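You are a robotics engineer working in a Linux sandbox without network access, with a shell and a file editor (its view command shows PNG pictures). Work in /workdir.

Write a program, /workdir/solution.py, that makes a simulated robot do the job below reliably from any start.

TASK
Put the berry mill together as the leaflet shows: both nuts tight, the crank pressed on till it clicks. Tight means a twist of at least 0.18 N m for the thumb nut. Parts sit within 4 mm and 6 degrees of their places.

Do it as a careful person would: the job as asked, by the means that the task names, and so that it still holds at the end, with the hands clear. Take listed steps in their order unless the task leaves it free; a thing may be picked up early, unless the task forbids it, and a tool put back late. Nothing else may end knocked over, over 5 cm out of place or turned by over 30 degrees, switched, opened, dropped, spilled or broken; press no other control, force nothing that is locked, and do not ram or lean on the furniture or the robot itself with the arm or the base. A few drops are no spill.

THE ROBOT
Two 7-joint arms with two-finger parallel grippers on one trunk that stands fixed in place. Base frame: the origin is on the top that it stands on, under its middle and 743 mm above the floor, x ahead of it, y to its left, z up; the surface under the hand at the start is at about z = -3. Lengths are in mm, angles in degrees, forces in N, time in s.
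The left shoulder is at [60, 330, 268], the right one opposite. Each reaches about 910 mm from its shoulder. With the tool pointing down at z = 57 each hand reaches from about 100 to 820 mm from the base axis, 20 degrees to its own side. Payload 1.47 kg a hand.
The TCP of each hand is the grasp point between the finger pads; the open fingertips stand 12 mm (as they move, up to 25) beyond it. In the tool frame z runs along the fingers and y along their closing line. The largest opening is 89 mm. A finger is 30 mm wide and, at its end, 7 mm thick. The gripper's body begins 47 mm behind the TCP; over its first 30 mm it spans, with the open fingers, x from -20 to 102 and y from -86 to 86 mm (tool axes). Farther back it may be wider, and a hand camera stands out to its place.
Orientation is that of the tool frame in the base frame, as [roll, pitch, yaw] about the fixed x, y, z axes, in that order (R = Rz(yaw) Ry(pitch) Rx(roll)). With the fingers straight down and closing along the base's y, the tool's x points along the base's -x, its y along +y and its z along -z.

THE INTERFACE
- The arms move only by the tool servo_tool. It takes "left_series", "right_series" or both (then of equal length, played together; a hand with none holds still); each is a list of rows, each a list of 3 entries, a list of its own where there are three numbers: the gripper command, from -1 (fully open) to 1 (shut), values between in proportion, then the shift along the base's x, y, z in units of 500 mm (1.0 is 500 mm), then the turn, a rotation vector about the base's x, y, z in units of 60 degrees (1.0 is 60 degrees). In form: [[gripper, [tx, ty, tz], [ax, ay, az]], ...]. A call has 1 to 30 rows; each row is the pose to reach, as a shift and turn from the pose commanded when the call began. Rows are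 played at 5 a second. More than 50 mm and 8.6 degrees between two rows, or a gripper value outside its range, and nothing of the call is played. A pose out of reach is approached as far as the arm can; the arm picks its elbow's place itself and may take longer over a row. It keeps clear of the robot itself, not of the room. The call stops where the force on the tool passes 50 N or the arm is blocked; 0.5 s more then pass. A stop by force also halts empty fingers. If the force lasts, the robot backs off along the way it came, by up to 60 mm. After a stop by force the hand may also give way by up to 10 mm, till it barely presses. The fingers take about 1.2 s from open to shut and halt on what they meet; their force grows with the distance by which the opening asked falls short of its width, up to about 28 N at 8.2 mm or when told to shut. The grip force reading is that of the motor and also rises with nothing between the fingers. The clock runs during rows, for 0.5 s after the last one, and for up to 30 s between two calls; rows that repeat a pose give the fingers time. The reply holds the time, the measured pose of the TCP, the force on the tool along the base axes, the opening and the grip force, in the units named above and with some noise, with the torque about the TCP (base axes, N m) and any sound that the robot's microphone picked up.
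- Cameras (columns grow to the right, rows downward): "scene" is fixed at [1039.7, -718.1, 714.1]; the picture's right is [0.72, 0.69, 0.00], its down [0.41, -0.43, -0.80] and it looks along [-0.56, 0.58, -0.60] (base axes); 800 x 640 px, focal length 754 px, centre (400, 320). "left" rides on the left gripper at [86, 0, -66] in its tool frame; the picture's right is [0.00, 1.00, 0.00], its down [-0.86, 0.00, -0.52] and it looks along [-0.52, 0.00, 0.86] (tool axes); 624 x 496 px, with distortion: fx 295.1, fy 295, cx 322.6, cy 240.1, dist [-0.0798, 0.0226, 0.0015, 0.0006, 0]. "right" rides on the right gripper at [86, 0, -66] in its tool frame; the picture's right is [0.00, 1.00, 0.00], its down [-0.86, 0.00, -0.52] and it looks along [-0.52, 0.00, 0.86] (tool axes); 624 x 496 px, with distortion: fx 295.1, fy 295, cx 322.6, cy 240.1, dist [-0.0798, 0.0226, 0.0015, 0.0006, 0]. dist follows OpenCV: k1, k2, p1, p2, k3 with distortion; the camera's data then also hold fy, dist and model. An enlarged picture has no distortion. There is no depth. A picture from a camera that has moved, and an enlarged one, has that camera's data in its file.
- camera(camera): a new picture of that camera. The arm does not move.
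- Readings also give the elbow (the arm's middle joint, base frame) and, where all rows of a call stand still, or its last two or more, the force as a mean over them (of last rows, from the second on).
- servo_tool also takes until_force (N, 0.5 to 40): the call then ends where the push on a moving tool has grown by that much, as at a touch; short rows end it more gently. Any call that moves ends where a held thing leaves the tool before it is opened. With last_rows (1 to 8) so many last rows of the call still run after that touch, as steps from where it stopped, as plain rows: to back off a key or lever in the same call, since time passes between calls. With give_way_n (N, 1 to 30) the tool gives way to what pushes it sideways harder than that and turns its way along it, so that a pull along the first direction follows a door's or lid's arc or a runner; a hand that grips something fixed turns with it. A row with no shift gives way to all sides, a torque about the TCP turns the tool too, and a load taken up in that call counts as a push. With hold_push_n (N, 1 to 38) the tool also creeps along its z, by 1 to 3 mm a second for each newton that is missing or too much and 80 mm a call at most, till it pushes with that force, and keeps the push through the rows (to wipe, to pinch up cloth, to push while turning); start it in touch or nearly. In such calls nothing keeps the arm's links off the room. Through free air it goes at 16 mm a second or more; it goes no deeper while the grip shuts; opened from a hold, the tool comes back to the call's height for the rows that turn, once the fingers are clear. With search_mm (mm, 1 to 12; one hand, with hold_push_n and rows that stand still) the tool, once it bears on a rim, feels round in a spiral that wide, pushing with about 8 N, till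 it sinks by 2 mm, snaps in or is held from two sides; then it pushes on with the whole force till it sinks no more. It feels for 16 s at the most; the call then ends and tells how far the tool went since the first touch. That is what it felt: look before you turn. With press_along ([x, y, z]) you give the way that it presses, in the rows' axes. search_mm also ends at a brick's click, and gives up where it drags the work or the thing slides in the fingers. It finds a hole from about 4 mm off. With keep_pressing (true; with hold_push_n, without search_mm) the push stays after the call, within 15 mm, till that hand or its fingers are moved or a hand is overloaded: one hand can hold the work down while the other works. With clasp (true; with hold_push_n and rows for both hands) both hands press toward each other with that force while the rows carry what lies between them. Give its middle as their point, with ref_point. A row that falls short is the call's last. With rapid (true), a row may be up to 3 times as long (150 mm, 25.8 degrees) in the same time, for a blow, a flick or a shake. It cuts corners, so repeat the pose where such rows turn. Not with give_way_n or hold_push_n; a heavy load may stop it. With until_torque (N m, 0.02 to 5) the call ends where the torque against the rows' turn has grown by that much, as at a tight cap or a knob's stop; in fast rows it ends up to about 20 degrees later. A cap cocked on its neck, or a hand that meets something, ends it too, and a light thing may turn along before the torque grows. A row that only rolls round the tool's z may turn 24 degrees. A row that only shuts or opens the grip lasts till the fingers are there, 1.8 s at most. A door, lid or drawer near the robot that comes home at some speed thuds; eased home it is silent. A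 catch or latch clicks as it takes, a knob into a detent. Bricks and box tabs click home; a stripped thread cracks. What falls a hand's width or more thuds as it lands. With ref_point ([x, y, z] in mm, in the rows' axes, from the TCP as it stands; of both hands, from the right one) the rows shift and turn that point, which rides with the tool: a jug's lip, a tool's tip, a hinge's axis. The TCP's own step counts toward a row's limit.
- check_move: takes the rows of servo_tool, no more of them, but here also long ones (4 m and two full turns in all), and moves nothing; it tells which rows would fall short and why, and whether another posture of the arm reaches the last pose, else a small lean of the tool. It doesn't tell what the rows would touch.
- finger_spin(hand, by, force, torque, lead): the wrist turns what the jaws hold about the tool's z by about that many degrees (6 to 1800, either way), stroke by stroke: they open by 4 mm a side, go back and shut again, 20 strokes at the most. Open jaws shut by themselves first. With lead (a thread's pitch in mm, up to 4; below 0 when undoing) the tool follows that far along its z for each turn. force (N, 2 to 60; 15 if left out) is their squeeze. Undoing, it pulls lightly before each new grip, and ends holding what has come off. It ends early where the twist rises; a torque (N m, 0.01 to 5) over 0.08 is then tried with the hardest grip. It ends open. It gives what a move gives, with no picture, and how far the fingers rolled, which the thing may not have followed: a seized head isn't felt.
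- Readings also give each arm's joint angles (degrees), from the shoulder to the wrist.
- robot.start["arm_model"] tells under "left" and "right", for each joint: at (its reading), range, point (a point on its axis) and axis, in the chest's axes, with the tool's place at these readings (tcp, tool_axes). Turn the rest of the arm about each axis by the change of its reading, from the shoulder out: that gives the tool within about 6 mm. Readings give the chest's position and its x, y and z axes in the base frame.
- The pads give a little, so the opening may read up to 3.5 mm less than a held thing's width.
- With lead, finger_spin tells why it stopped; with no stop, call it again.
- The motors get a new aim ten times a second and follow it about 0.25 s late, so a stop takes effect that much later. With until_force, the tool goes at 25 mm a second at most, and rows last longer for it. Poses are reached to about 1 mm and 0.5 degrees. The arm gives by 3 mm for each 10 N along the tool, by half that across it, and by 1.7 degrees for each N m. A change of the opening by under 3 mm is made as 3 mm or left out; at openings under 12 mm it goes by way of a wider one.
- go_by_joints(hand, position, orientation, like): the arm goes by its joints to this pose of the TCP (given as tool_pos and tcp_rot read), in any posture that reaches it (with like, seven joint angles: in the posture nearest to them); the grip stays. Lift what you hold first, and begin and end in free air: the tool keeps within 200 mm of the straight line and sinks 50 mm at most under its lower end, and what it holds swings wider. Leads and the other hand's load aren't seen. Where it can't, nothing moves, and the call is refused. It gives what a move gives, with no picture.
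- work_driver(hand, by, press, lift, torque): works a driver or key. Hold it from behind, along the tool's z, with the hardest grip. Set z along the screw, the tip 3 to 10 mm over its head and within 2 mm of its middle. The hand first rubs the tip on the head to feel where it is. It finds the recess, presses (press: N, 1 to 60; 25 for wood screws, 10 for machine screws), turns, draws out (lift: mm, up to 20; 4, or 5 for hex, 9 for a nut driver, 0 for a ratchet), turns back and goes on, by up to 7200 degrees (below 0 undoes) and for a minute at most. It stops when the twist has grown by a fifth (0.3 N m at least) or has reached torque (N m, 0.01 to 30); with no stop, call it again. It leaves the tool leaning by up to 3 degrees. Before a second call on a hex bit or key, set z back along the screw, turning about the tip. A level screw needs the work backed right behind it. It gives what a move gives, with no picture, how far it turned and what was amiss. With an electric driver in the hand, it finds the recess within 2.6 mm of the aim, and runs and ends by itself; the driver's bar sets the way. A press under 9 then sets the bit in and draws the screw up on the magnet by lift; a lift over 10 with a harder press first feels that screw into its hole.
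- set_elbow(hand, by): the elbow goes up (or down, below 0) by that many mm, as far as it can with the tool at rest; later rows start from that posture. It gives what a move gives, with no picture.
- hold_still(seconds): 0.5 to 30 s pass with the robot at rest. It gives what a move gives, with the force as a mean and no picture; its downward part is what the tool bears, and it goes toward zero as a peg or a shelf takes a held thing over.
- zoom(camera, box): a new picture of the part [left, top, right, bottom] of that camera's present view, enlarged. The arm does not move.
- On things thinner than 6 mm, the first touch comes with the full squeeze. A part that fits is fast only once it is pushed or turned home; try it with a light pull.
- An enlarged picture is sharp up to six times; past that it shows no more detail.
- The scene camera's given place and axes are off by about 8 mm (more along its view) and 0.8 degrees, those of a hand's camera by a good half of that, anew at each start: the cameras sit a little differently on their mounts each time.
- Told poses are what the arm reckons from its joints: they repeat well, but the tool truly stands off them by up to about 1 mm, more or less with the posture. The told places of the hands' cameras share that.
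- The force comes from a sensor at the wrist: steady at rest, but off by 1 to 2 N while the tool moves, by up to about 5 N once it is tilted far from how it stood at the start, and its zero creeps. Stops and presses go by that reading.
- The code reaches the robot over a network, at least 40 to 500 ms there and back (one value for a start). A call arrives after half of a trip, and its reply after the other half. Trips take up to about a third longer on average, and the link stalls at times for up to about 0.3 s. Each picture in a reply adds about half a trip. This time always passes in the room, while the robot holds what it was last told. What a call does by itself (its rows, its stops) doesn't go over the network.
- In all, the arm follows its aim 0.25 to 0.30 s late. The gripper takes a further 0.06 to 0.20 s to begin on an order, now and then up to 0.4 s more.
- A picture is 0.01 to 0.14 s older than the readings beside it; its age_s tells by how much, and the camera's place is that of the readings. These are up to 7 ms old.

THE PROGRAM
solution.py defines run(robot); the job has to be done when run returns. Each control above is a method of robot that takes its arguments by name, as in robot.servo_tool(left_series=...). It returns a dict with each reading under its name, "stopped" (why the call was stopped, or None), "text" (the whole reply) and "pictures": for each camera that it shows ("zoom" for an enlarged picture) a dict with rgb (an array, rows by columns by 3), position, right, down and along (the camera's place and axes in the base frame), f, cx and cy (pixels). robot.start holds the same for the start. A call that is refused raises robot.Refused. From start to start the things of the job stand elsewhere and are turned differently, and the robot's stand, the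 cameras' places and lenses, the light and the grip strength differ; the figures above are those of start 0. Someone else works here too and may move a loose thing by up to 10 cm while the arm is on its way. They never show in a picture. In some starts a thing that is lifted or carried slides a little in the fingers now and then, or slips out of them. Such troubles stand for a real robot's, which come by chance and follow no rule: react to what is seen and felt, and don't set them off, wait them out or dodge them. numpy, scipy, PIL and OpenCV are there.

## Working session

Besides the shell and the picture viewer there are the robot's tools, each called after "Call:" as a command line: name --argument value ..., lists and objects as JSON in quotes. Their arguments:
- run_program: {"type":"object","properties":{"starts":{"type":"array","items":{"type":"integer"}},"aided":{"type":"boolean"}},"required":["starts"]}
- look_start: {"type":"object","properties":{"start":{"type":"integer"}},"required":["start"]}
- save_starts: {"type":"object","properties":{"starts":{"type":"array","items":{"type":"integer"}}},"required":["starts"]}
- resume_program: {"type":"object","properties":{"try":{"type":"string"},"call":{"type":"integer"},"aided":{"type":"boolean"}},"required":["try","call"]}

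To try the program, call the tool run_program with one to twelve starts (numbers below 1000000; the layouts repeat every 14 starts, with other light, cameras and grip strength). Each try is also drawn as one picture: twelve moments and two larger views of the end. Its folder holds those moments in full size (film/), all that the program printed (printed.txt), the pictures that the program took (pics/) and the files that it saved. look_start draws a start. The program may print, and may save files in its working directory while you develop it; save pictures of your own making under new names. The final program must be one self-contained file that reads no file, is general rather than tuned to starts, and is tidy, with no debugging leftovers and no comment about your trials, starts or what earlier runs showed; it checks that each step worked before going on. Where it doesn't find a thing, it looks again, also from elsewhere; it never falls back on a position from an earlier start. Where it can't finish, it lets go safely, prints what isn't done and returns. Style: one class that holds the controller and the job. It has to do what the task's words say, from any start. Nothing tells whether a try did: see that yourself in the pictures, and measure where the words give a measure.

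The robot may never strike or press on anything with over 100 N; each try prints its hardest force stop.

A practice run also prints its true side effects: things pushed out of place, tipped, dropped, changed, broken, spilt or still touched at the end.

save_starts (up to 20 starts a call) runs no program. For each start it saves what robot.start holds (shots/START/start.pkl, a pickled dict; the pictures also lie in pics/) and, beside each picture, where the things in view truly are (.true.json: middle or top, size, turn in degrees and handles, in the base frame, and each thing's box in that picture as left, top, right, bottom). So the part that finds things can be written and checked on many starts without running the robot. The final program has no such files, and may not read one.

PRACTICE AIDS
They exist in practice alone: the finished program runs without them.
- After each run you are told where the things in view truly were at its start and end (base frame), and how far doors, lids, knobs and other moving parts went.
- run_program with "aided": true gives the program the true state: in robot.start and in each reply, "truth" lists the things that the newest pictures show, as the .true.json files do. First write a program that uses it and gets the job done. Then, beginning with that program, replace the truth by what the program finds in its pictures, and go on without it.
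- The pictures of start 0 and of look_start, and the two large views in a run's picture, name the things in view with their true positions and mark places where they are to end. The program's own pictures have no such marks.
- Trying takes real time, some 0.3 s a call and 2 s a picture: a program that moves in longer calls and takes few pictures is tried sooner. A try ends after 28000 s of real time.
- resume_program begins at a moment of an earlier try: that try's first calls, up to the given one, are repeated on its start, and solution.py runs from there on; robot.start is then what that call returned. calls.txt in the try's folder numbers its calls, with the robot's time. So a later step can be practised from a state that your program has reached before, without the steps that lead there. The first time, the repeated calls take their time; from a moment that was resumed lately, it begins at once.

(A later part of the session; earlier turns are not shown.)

```bash
cd /workdir && wc -l src/* && cat mk.sh
```

```text
    24 src/_x.py
    80 src/a_head.py
   116 src/b_solid.py
   147 src/c_parts.py
   194 src/d_arm.py
    35 src/e1.py
   358 src/e_see.py
   338 src/f_look.py
   267 src/g_motion.py
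    57 src/h_handle.py
    43 src/x1.py
    15 src/x10.py
     3 src/x11.py
    17 src/x2.py
    32 src/x3.py
    21 src/x4.py
    23 src/x5.py
    28 src/x6.py
    14 src/x7.py
    22 src/x8.py
     5 src/x9.py
    62 src/x_dev.py
    19 src/x_exp.py
    43 src/xb.py
    47 src/xk.py
  2010 total
#!/bin/bash
# mk.sh EXPERIMENT : builds a dev solution.py
cd /workdir/src; cat a_head.py b_solid.py c_parts.py d_arm.py $(ls e_see.py 2>/dev/null) g_motion.py f_look.py h_handle.py $(ls i_job.py 2>/dev/null) x_dev.py $1 > ../solution.py
```

```bash
cd /workdir && cat src/a_head.py src/b_solid.py
```

```text
"""Puts the berry mill together: pan, rollers, caps, nuts, hopper, crank.

Lengths are in mm, angles in degrees, forces in N. A pose is a 4x4 matrix.
"""
import itertools
from types import SimpleNamespace as Record

import cv2
import numpy as np
from scipy import ndimage, optimize
from scipy.sparse import csgraph
from scipy.spatial.transform import Rotation

HANDS = ("left", "right")
X, Y, Z = np.eye(3)


# ------------------------------------------------------------------ poses

def pose(position=(0, 0, 0), rotation=np.eye(3)):
    result = np.eye(4)
    result[:3, :3], result[:3, 3] = rotation, position
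    return result


def shift(x=0.0, y=0.0, z=0.0):
    return pose((x, y, z))


def turn(axis, angle):
    return pose(rotation=Rotation.from_rotvec(np.radians(angle) * np.asarray(axis, float)).as_matrix())


def nudge(step):
    """The pose given by a shift and a rotation vector, six numbers."""
    return pose(step[:3], Rotation.from_rotvec(step[3:], degrees=True).as_matrix())


def inverse(p):
    return pose(-p[:3, :3].T @ p[:3, 3], p[:3, :3].T)


def apply(p, points):
    return np.asarray(points, float) @ p[:3, :3].T + p[:3, 3]


def unit(v):
    return v / np.maximum(np.linalg.norm(v, axis=-1, keepdims=True), 1e-9)


def bearing(v):
    return float(np.degrees(np.arctan2(v[1], v[0])))


def wrap(angle):
    return (angle + 180) % 360 - 180


def gap(a, b):
    """Shift and rotation vector, in the outer axes, that lead from pose a to pose b."""
    spin = Rotation.from_matrix(b[:3, :3] @ a[:3, :3].T).as_rotvec(degrees=True)
    return np.r_[b[:3, 3] - a[:3, 3], spin]


def apart(a, b):
    """Distance and angle between two poses."""
    step = gap(a, b)
    return np.linalg.norm(step[:3]), np.linalg.norm(step[3:])


def blend(a, b, share):
    step = gap(a, b) * share
    return pose(a[:3, 3] + step[:3], nudge(step)[:3, :3] @ a[:3, :3])


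def moved(p, offset):
    """The pose shifted along the outer axes."""
    return pose(offset) @ p


# ----------------------------------------------------------------- solids

TABLE, RED, WOOD, BRASS, BLACK, WHITE, BLUE, STEEL, BROWN, HOLE, ROBOT = range(11)


def prism(outline, axis, low, high, stuff, smooth=False):
    """A convex outline (in the two axes that follow `axis`) drawn out from low to high."""
    outline = np.asarray(outline, float)
    ends = [np.c_[np.full(len(outline), level), outline] for level in (low, high)]
    return Record(corners=np.roll(np.vstack(ends), axis, axis=1), stuff=stuff, smooth=smooth)


def box(x, y, z, stuff):
    return prism([(x[0], y[0]), (x[1], y[0]), (x[1], y[1]), (x[0], y[1])], 2, z[0], z[1], stuff)


def circle(radius, centre=(0, 0), sides=20):
    angle = np.arange(sides) * 2 * np.pi / sides
    return np.c_[np.cos(angle), np.sin(angle)] * radius * (1 + 3.3 / sides ** 2) + centre


def rod(axis, centre, radius, low, high, stuff, sides=20):
    return prism(circle(radius, centre, sides), axis, low, high, stuff, smooth=True)


def build(solids, scale=1.0):
    """Gathers convex solids into the arrays that ray casting and edge finding need."""
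    corners, normals, levels, first, stuff, edges, faces, smooth = ([] for _ in range(8))
    for solid in solids:
        points = solid.corners * scale
        count, base, face = len(points) // 2, len(corners), len(normals)
        first.append(face)
        spans = [(i, (i + 1) % count, i + count) for i in range(count)]
        spans += [(o, o + count // 3, o + 2 * count // 3) for o in (0, count)]
        for a, b, c in spans:
            normal = unit(np.cross(points[b] - points[a], points[c] - points[a]))
            normal *= np.sign(normal @ (points[a] - points.mean(0)))
            normals.append(normal)
            levels.append(normal @ points[a])
            stuff.append(solid.stuff)
        for i in range(count):
            a, b = base + i, base + (i + 1) % count
            edges += [(a, b), (a + count, b + count), (a, a + count)]
            faces += [(face + i, face + count), (face + i, face + count + 1),
                      (face + i, face + (i - 1) % count)]
            smooth += [False, False, solid.smooth]
        corners.extend(points)
    corners = np.array(corners)
    lows, highs = (np.array([end(solid.corners, 0) for solid in solids]) * scale for end in (np.min, np.max))
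    middle = (corners.min(0) + corners.max(0)) / 2
    return Record(corners=corners, normals=np.array(normals), levels=np.array(levels),
                  first=np.array(first), stuff=np.array(stuff), edges=np.array(edges),
                  faces=np.array(faces), smooth=np.array(smooth), lows=lows, highs=highs, middle=middle,
                  radius=np.linalg.norm(corners - middle, axis=1).max())


def cast(bodies, origin, rays):
    """First hit of each ray on the (shape, pose) bodies: ray lengths, normals, stuffs, body numbers."""
    depth, normal = np.full(len(rays), 1e6), np.zeros((len(rays), 3))
    stuff, owner = np.full(len(rays), TABLE), np.full(len(rays), -1)
    for number, (shape, place) in enumerate(bodies):
        start, ways = apply(inverse(place), origin), rays @ place[:3, :3]
        aside = np.linalg.norm(np.cross(unit(ways), shape.middle - start), axis=1)
        near = np.flatnonzero(aside < shape.radius)
        if not len(near):
            continue
        slope = (ways[near] @ shape.normals.T).astype(np.float32)
        slope[slope == 0] = 1e-12
        reach = (shape.levels - shape.normals @ start).astype(np.float32) / slope
        entering = np.where(slope < 0, reach, np.float32(-1e6))
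        enter = np.maximum.reduceat(entering, shape.first, axis=1)
        leave = np.minimum.reduceat(np.where(slope > 0, reach, np.float32(1e6)), shape.first, axis=1)
        enter = np.where((enter < leave) & (enter > 0), enter, np.float32(1e6)).min(1)
        closer = enter < depth[near]
        face = (entering[closer] == enter[closer, None]).argmax(1)
        near = near[closer]
        depth[near], stuff[near], owner[near] = enter[closer], shape.stuff[face], number
        normal[near] = shape.normals[face] @ place[:3, :3].T
    return depth, normal, stuff, owner



def box_distance(points, low, high):
    return np.linalg.norm(np.maximum(np.maximum(low - points, points - high), 0), axis=-1)


def body_gaps(centres, radii, bodies, enough=40.0):
    """Least gap, up to `enough`, between each of n sets of balls and the (shape, pose) bodies."""
    points, radii = centres.reshape(-1, 3), np.tile(radii, len(centres))
    gaps = np.full(len(points), enough)
    for shape, place in bodies:
        local = (points - place[:3, 3]) @ place[:3, :3]
        near = np.flatnonzero(box_distance(local, shape.lows.min(0), shape.highs.max(0)) - radii < gaps)
        for some in np.array_split(near, len(near) // 4000 + 1) if len(near) else ():
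            planes = np.maximum.reduceat(local[some] @ shape.normals.T - shape.levels, shape.first, axis=1)
            boxes = box_distance(local[some, None], shape.lows, shape.highs)
            distance = np.where(planes < 0, planes, np.maximum(planes, boxes)).min(1)
            gaps[some] = np.minimum(gaps[some], distance - radii[some])
    return gaps.reshape(centres.shape[:2]).min(1)


def ball_gaps(centres, radii, others, other_radii):
    """Least gap between each of n sets of balls and other balls (one set, or one for each)."""
    squares = ((centres ** 2).sum(-1)[..., None] - 2 * centres @ others.swapaxes(-1, -2)
               + (others ** 2).sum(-1)[..., None, :])
    return (np.sqrt(np.maximum(squares, 0)) - radii[:, None] - other_radii).min((1, 2))


def skin(shape, spacing=22.0):
    """Points along the edges of a shape, about `spacing` apart."""
    ends = shape.corners[shape.edges]
    points = np.vstack([np.linspace(a, b, int(np.linalg.norm(a - b) / spacing) + 2) for a, b in ends])
    points = points[np.argsort(-np.linalg.norm(points - shape.middle, axis=1))]
    return points[np.unique(np.round(points / spacing * 1.5), axis=0, return_index=True)[1]]
```

```bash
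cd /workdir && cat src/c_parts.py src/d_arm.py
```

```text
# ------------------------------------------------------------------ parts
# Sizes are those of a mill with a 200 mm base; the common scale is measured at run time.
# The frame's x runs along the shafts toward the crank, and the pan enters from its -y.

USUAL_SCALE = 0.96
POST_HEIGHT = 121.4
FRAME_MARKS = [box((-40, 40), (60.5, 68), (12.5, 23), BROWN), box((-80, -76), (-33.8, -13.7), (85.5, 121), RED)]


def frame_solids():
    solids = []
    for side in (-1, 1):
        wall = (48 * side, 76 * side)
        solids += [box(wall, (-58, 58), (12.5, 93.6), RED), rod(2, (62 * side, 0), 3, POST_HEIGHT, 141.5, STEEL, 12)]
        solids += [box(wall, span, (93.6, POST_HEIGHT), RED) for span in ((-58, -27.5), (-13.9, 13.9), (27.5, 58))]
        solids += [box((76 * side, 80 * side), (-13.7, 33.8), (85.5, 121), RED),
                   box((-48, 48), (43 * side, 58 * side), (82.4, 99), RED),
                   box((-48, 48), (55 * side, 58 * side), (99, 109.2), RED)]
    return solids + [box((-100, 100), (-75, 75), (0, 12.5), BROWN)] + FRAME_MARKS


def rounded(half_x, half_y, radius):
    angle = np.radians([90 * quarter + step for quarter in range(4) for step in (0, 45, 90)])
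    signs = np.repeat([(1, 1), (-1, 1), (-1, -1), (1, -1)], 3, axis=0)
    return signs * (half_x - radius, half_y - radius) + radius * np.c_[np.cos(angle), np.sin(angle)]


def pan_solids():
    outer, inner = rounded(45, 65, 7), rounded(42.5, 62.5, 4.5)
    walls = [prism([outer[i], outer[i - 1], inner[i - 1], inner[i]], 2, 0, 35, WHITE, True)
             for i in range(len(outer))]
    return walls + [prism(inner, 2, 0, 2.5, WHITE, True), box((-6.5, 6.5), (-91, -65), (16, 33), BLUE)]


def roller_solids(shaft_end, centre=(0, 0)):
    return [rod(0, centre, 19, -46, 46, WOOD), rod(0, centre, 6, -74, shaft_end, STEEL, 12)]


def cap_solids():
    legs = [box((-12.4, 12.4), (16.1 * side, 25.9 * side), (0, 14.8), BRASS) for side in (-1, 1)]
    return legs + [box((-14, 14), (-36, 36), (14.8, 26.5), BRASS), rod(2, (0, 0), 3.6, 14.78, 26.52, BLACK, 12)]


def nut_solids():
    return [rod(2, (0, 0), 12.7, 3, 15.5, BLACK), rod(2, (0, 0), 9, 0, 3, BLACK),
            rod(2, (0, 0), 4.1, -0.02, 15.52, HOLE, 12)]


def hopper_solids():
    solids = []
    for s in (-1, 1):
        solids += [prism([(-51.3, 24.9), (51.3, 24.9), (86, 89.5), (-86, 89.5)], 0, 38 * s, 46 * s, WOOD),
                   prism([(44.4 * s, 24.9), (51.3 * s, 24.9), (86 * s, 89.5), (77.6 * s, 89.5)], 0, -38, 38, WOOD),
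                   box((-46, 46), (44.4 * s, 52.8 * s), (0, 24.9), WOOD)]
    return solids


def crank_solids():
    return [rod(0, (0, 0), 11, 0, 27, RED), box((17.3, 27), (-5.5, 5.5), (-71, -9), RED),
            rod(0, (0, -64), 11, 27.3, 86, WOOD)]


def cradle_solids():
    return [box((-50, 50), (-65, 65), (0, 7.8), BROWN)]


def leaflet_solids():
    return [prism([(-96, 0), (-92, 0), (49, 265), (45, 265)], 0, -210, 210, WHITE),
            box((-210, 210), (-92, 96), (0, 2), WHITE)]


def grips(centres, closing, approach, width, depths, tilts, cost=0.0):
    """Ways to hold a part: the fingertips pass each centre by a depth, tilted about the closing line."""
    closing, approach = unit(np.array(closing, float)), unit(np.array(approach, float))
    found = []
    for centre, depth, tilt, side in itertools.product(centres, depths, tilts, (1, -1)):
        along = turn(closing, tilt)[:3, :3] @ approach
        found.append(Record(rotation=np.c_[np.cross(side * closing, along), side * closing, along], width=width,
                            tips=np.array(centre) + depth * along, cost=cost + (depths[0] - depth) / 8))
    return found


def kind(name, solids, grips=(), pinches=(), faces=((-Z, 0),), twins=(0,), seats=(), way=(), feel=4.0, after=()):
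    """A kind of thing.

    grips, pinches: ways to hold it for fitting, and further ways that serve to move it or turn it over.
    faces: the sides that it can lie on, each with the number of flips that it needs before fitting.
    twins: turns about its z that leave it the same.
    seats, way: its places in the frame, and the offsets by which it comes there.
    feel: how far past the way's end the hand feels for the seat.
    after: moves in the tool's frame that the hand must be able to make there.
    """
    return Record(name=name, solids=solids, grips=list(grips), pinches=list(grips) + list(pinches), faces=faces,
                  twins=twins, seats=list(seats), way=list(way), feel=feel, after=list(after))


def roller(name, shaft_end, slot, drop, twins):
    return kind(name, roller_solids(shaft_end), grips([(0, 0, 0)], Y, -Z, 38, (5,), FAN[:5]),
                grips([(0, 0, 0)], Y, -Z, 38, (5,), FAN[5:]), twins=twins,
                seats=[shift(0, slot, 99.6)], way=[(0, 0, 85), (0, 0, 45), (0, 0, drop)], feel=0.0)


FAN = (0, 15, -15, 30, -30, 45, -45)
ROUND = range(-180, 180, 15)
LEAN = np.array([0, -34.7, -64.6])
SLOPE = unit(np.array([0, 89.5, -33.2]))
STROKE = 170.0
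FRAME = kind("frame", frame_solids(), grips([(x, 0, POST_HEIGHT) for x in (-64, 64)], X, -Z, 32, (32,), FAN[:5]))
PAN = kind("pan", pan_solids(), grips([(0, -83, 24)], X, -Z, 13, (8, 4), (0, 10, 20, 30, 40, 50, -15, -30)),
           grips([(0, -80, 24)], X, -Z, 13, (6,), ROUND, 0.5) + grips([(0, -80, 24.5)], Z, Y, 17, (6,), ROUND, 0.5)
           + grips([(x, y, 27) for x in (-43.7, 43.7) for y in (0, -35, 35)], X, -Z, 2.5, (10,), FAN, 2)
           + grips([(0, 63.7, 27)], Y, -Z, 2.5, (10,), FAN, 2),
           faces=((-Z, 0), (Y, 1), (Z, 2), (X, 2), (-X, 2)), seats=[shift(0, -4.5, 12.5)],
           way=[(0, -130, 80), (0, -130, 22), (0, -65, 22), (0, -30, 5), (0, 0, 5)])
SHORT_ROLLER = roller("short roller", 74, 21, 8, (0, 180))
LONG_ROLLER = roller("long roller", 104, -21, 19, (0,))
CAP = kind("cap", cap_solids(),
           grips([(0, 0, 21)], X, -Z, 28, (4, 0), FAN) + grips([(0, 0, 21)], Y, -Z, 72, (4, 0), FAN[:5], 1),
           grips([(0, 0, 19)], X, -Z, 28, (3,), ROUND, 0.5) + grips([(0, 0, 20)], Y, -Z, 72, (4, 0), ROUND, 1),
           faces=((-Z, 0), (X, 1), (-X, 1), (Z, 2)), twins=(0, 180),
           seats=[shift(x, 0, 106.6) for x in (-62, 62)], way=[(0, 0, 85), (0, 0, 40), (0, 0, 0)])
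NUT = kind("nut", nut_solids(), grips([(0, 0, 9)], X, -Z, 25.4, (5.5,), (0,)),
           grips([(0, 0, 9)], X, -Z, 25.4, (3, -1), ROUND),
           faces=((-Z, 0), (Y, 1), (Z, 2)), twins=range(0, 360, 30),
           seats=[shift(x, 0, 133.1) for x in (-62, 62)], way=[(0, 0, 70), (0, 0, 30), (0, 0, 9)],
           after=[turn(Z, share * STROKE) for share in (0.25, 0.5, 0, -0.25, -0.5, 0)])
HOPPER = kind("hopper", hopper_solids(),
              grips([(42, 0, 78)], X, -Z, 8, (14,), FAN)
              + grips([(42, y, 78) for y in (-40, 40)], X, -Z, 8, (14,), FAN, 1.5)
              + grips([(0, 76, 78.5)], np.cross(X, LEAN), LEAN, 7, (14,), FAN, 1.5),
              grips([(42, 0, 36)], X, Z, 8, (14,), ROUND, 0.5) + grips([(0, 48.6, 10)], Y, Z, 8.4, (8,), ROUND, 1.5),
              faces=((-Z, 0), (X, 1), (SLOPE, 1), (Z, 2)), twins=(0, 180),
              seats=[shift(0, 0, 100.3)], way=[(0, 0, 90), (0, 0, 50), (0, 0, 0)])
CRANK = kind("crank", crank_solids(),
             [grip for side in (Y, -Y) for grip in grips([(46, 0, -64)], Z, side, 22, (7, 2), FAN)],
             faces=((Y, 0), (-Y, 0)), seats=[shift(82, -21, 99.6) @ turn(X, angle) for angle in range(-90, 91, 15)],
             way=[(60, 0, 60), (45, 0, 0), (25, 0, 0), (0, 0, 0)])
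FULL_CRADLE = kind("rollers", roller_solids(104, (-34.3, 26.8)) + roller_solids(74, (38, 26.8)) + cradle_solids())
CRADLE = kind("cradle", cradle_solids(), twins=(0, 180))
IN_CRADLE = [(CRADLE, np.eye(4)), (LONG_ROLLER, shift(0, -34.3, 26.8)), (SHORT_ROLLER, shift(0, 38, 26.8))]
LEAFLET = kind("leaflet", leaflet_solids())
STEPS = [(PAN, PAN.seats), (SHORT_ROLLER, SHORT_ROLLER.seats), (LONG_ROLLER, LONG_ROLLER.seats),
         (CAP, CAP.seats[:1]), (CAP, CAP.seats[1:]), (NUT, NUT.seats[:1]), (NUT, NUT.seats[1:]),
         (HOPPER, HOPPER.seats), (CRANK, CRANK.seats)]
PRINTED = {44: (-107, 85), 120: (-154, -51, 51, 154), 196: (-154, -51, 51, 154)}  # its pictures, by height


# -------------------------------------------------------------------- arms

SIDE = {"left": -1.0, "right": 1.0}
LINKS = np.array([(0, 0, 0), (0, 0, 0), (0, 0, 293), (52.5, 0, 0), (-77.5, 0, 342.5), (0, 0, 0), (-76, 0, 97)])
TOOL_LENGTH = 149.8
LOWEST = np.array([-167.0, -108, -167, 30, -167, -86, -167])
HIGHEST = np.array([167.0, 110, 167, 174, 167, 168, 167])
WIDEST = 89.0
CAMERA_MOUNT = pose((86, 0, -66), np.array([[0, -0.8552, -0.5183], [1, 0, 0], [0, -0.5183, 0.8552]]))
# The right arm's links as capsules (link, one end, other end, radius); the left is its mirror image.
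CAPSULES = [
    (0, (0, -15, 0), (0, 80, 0), 53), (1, (0, 85, 0), (0, 75, 125), 49), (1, (0, 60, 130), (0, 0, 135), 51),
    (1, (0, 0, 170), (0, 0, 210), 48), (2, (15, 5, -50), (52, 15, 0), 49), (2, (52, -25, 0), (52, -62, 0), 47),
    (3, (-20, -65, 20), (-77, -65, 85), 44), (3, (-77, -30, 88), (-77, 0, 90), 45),
    (3, (-77, 0, 125), (-77, 0, 200), 44), (4, (0, -30, -110), (0, -60, -75), 36),
    (4, (0, -60, -40), (0, -58, 0), 39), (5, (0, -20, 0), (0, 15, 0), 45), (5, (-40, 0, 10), (-76, 0, 0), 45),
    (5, (-76, 0, 30), (-76, 0, 55), 43)]


def beads(a, b, radius, spacing=35):
    """Balls (x, y, z, radius) strung from a to b."""
    count = int(np.ceil(np.linalg.norm(np.subtract(a, b)) / spacing)) + 1
    return np.c_[np.linspace(a, b, count), np.full(count, radius)]


ARM_BALLS = np.vstack([beads(a, b, radius) for _, a, b, radius in CAPSULES])
ARM_LINKS = np.concatenate([[link] * len(beads(a, b, radius)) for link, a, b, radius in CAPSULES])


def other(hand):
    return HANDS[1 - HANDS.index(hand)]


def shoulder(hand):
    return np.array([60.0, -330.0 * SIDE[hand], 268.0])


def column(hand):
    return beads(shoulder(hand) * (1, 1, 0.15), shoulder(hand) * (1, 1, 0.85), 53)


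def fingertip(width):
    """How far the fingertips stand beyond the TCP at an opening."""
    return np.sqrt(56.0 ** 2 - (width / 2 - 7.5) ** 2) - 30.0


def hand_balls(width):
    """The gripper at an opening, as balls in the tool frame."""
    tip, pad = fingertip(width), width / 2
    knuckle = [np.interp(width, (0, 44, WIDEST), values) for values in ((44, 64, 77), (-43, -51, -68))]
    half = [(x, pad + 3.5, tip - 3.5, 3.5) for x in (-12.5, -4, 4, 12.5)]
    half += [(x, pad + 7, tip - back, 7) for x in (-9, 9) for back in (15, 27, 39)]
    half += [(x, pad + 12, tip - 46, 9) for x in (-6, 6)]
    half += [(0, pad + 24, tip - 57, 9), (0, *knuckle, 9)]
    half += [(x, y, -60, 14) for x in (-12, 12) for y in (12, 38)]
    half += [(0, 23, -92, 31), (0, 16, -130, 38), (0, 44, -169, 13), (-44, 6, -94, 17), (-44, 6, -112, 17)]
    centre = [(0, 0, -166, 41), (94, 0, -84, 21), (72, 0, -100, 9), (55, 0, -112, 9)]
    return np.vstack([half, np.array(half) * (1, -1, 1, 1), centre])


def link_frames(hand, joints):
    """Rotations (n, 7, 3, 3) and origins (n, 7, 3) of the links for n postures."""
    angles = np.radians(np.atleast_2d(joints))
    rotations, origins = np.empty((len(angles), 7, 3, 3)), np.empty((len(angles), 7, 3))
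    rotation, origin = np.tile(np.eye(3), (len(angles), 1, 1)), shoulder(hand)
    for i in range(7):
        origin = origin + rotation @ LINKS[i]
        a, b, angle = (2, 0, angles[:, i]) if i % 2 else (0, 1, angles[:, i] * SIDE[hand])
        cos, sin = np.cos(angle)[:, None], np.sin(angle)[:, None]
        rotation[:, :, a], rotation[:, :, b] = (cos * rotation[:, :, a] + sin * rotation[:, :, b],
                                                cos * rotation[:, :, b] - sin * rotation[:, :, a])
        rotations[:, i], origins[:, i] = rotation, origin
    return rotations, origins


def tool_of(rotations, origins):
    tools = np.tile(np.eye(4), (len(origins), 1, 1))
    tools[:, :3, :3] = rotations[:, 6] * (-1, -1, 1)
    tools[:, :3, 3] = origins[:, 6] + TOOL_LENGTH * rotations[:, 6, :, 2]
    return tools


def forward(hand, joints):
    return tool_of(*link_frames(hand, joints))


def arm_centres(hand, rotations, origins):
    local = ARM_BALLS[:, :3] * (1, SIDE[hand], 1)
    return np.einsum("nbij,bj->nbi", rotations[:, ARM_LINKS], local) + origins[:, ARM_LINKS]


def carried(tools, balls):
    """Centres (n, balls, 3) of tool-frame balls at n tool poses."""
    return balls[:, :3] @ tools[:, :3, :3].transpose(0, 2, 1) + tools[:, None, :3, 3]


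def lowest(tools, balls):
    return (carried(tools, balls)[..., 2] - balls[:, 3]).min(1)


def solve_joints(hand, tools, joints, rounds=25, wrap_wrist=False):
    """Damped least squares from the given postures to the tool poses; returns postures and success."""
    joints = np.array(joints, float)
    done, active = np.zeros(len(joints), bool), np.arange(len(joints))
    for _ in range(rounds):
        rotations, origins = link_frames(hand, joints[active])
        now, goal = tool_of(rotations, origins), tools[active]
        spin = Rotation.from_matrix(goal[:, :3, :3] @ now[:, :3, :3].transpose(0, 2, 1)).as_rotvec()
        error = np.c_[goal[:, :3, 3] - now[:, :3, 3], 250 * spin]
        there = np.linalg.norm(error, axis=1) < 0.3
        done[active[there]] = True
        if there.all():
            break
        axes = np.stack([rotations[:, i, :, 1] if i % 2 else rotations[:, i, :, 2] * SIDE[hand]
                         for i in range(7)], 1)
        rates = np.concatenate([np.cross(axes, now[:, None, :3, 3] - origins), 250 * axes], 2)[~there]
        active, error = active[~there], error[~there]
        normal = rates.transpose(0, 2, 1) @ rates + 60 * np.eye(6)
        step = np.degrees(rates @ np.linalg.solve(normal, error[..., None]))[..., 0]
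        ahead = joints[active] + step / np.maximum(1, np.abs(step).max(1, keepdims=True) / 25)
        if wrap_wrist:
            ahead[:, 6] = wrap(ahead[:, 6])
        joints[active] = np.clip(ahead, LOWEST, HIGHEST)
    return joints, done


def seed_postures(hand, tools, swivels):
    """Rough elbow-up postures (tools x swivels, 7) to start the solver from."""
    wrist = tools[:, :3, 3] - 247 * tools[:, :3, 2] - shoulder(hand)
    heading = np.degrees(np.arctan2(wrist[:, 1], wrist[:, 0])) * SIDE[hand]
    out = np.maximum(np.hypot(wrist[:, 0], wrist[:, 1]) - 70, 60)
    span = np.clip(np.hypot(out, wrist[:, 2]), 200, 640)
    elbow = np.degrees(np.arccos((span ** 2 - 297.7 ** 2 - 351.2 ** 2) / (2 * 297.7 * 351.2))) + 22.9
    lift = np.degrees(np.arctan2(out, wrist[:, 2])
                      - np.arccos((297.7 ** 2 + span ** 2 - 351.2 ** 2) / (2 * 297.7 * span))) - 10.2
    seeds = np.zeros((len(tools), len(swivels), 7))
    seeds[..., 0], seeds[..., 2] = heading[:, None] + swivels, -np.asarray(swivels)
    seeds[..., 1], seeds[..., 3] = lift[:, None], elbow[:, None]
    seeds = seeds.reshape(-1, 7)
    rest = (link_frames(hand, seeds)[0][:, 3].transpose(0, 2, 1)
            @ (np.repeat(tools[:, :3, :3], len(swivels), 0) * (-1, -1, 1)))
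    seeds[:, 4] = np.degrees(np.arctan2(rest[:, 1, 2], rest[:, 0, 2])) * SIDE[hand]
    seeds[:, 5] = np.degrees(np.arccos(np.clip(rest[:, 2, 2], -1, 1)))
    seeds[:, 6] = np.degrees(np.arctan2(rest[:, 2, 1], -rest[:, 2, 0])) * SIDE[hand]
    folded = np.abs(seeds[:, 4]) > 120
    seeds[folded, 4:] = wrap(seeds[folded, 4:] * (1, -1, 1) + (180, 0, 180))
    return np.clip(seeds, LOWEST, HIGHEST)


def legs(hand, start, goal):
    """Postures that cut a joint move into pieces in which the tool keeps near a straight line."""
    if np.abs(goal - start).max() < 0.5:
        return []
    places = forward(hand, np.linspace(start, goal, 9))[:, :3, 3]
    if (np.linalg.norm(places - np.linspace(places[0], places[-1], 9), axis=1).max() < 110
            and places[:, 2].min() > min(places[0, 2], places[-1, 2]) - 25):
        return [goal]
    return legs(hand, start, (start + goal) / 2) + legs(hand, (start + goal) / 2, goal)


def awkwardness(joints):
    """A cost that grows near joint ends and singular postures and with a swivelled elbow."""
    to_end = np.minimum(joints - LOWEST, HIGHEST - joints)
    near_end = np.clip(1 - to_end / (15, 15, 15, 15, 15, 15, 25), 0, 1) ** 2
    straight_wrist = np.clip(1 - np.abs(joints[..., 5]) / 25, 0, 1)
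    return (2 * near_end.sum(-1) + 2 * straight_wrist + (joints[..., 2] / 110) ** 2
            + (joints[..., 4] / 110) ** 2 + (joints[..., 5] < 0))


def fixtures(table):
    """The table top, the arms' foot plates and the pole between the arms, as bodies."""
    solids = [box((-3000, 3000), (-3000, 3000), (table - 200, table), TABLE)]
    feet = [solid for y in (-330, 330) for solid in (
        box((-7, 127), (y - 67, y + 67), (table, 4), ROBOT), rod(2, (60, y), 65, 0, 16, ROBOT, 12),
        box((-45, 60), (y - 32, y + 32), (15, 75), ROBOT))]
    stand = [rod(2, (0, 0), 50, table, 48, ROBOT, 12), rod(2, (0, 0), 36, 48, 75, ROBOT, 12),
             box((-112, 52), (-29, 29), (72, 92), ROBOT)]
    pole = build([rod(2, (0, 0), 28, -10, 620, ROBOT, 8), box((-70, 70), (-80, 80), (600, 760), ROBOT)])
    return [(build(group), np.eye(4)) for group in (solids, feet[:3], feet[3:], stand)] + [
        (pole, shift(z=90) @ turn(Y, -13.7))]


def facing_down(heading, tilt=0.0):
    """Tool rotation with the fingers down and the camera looking along the heading, tilted that way."""
    return turn(Z, heading) @ turn(Y, 180 - tilt)


def looking_at(target, distance, heading, dip):
    """The tool pose whose camera sees the target in its middle, `dip` degrees below level."""
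    tool = facing_down(heading, 58.8 - dip)
    camera = tool @ CAMERA_MOUNT
    return moved(tool, np.asarray(target, float) - distance * camera[:3, 2] - camera[:3, 3])
```

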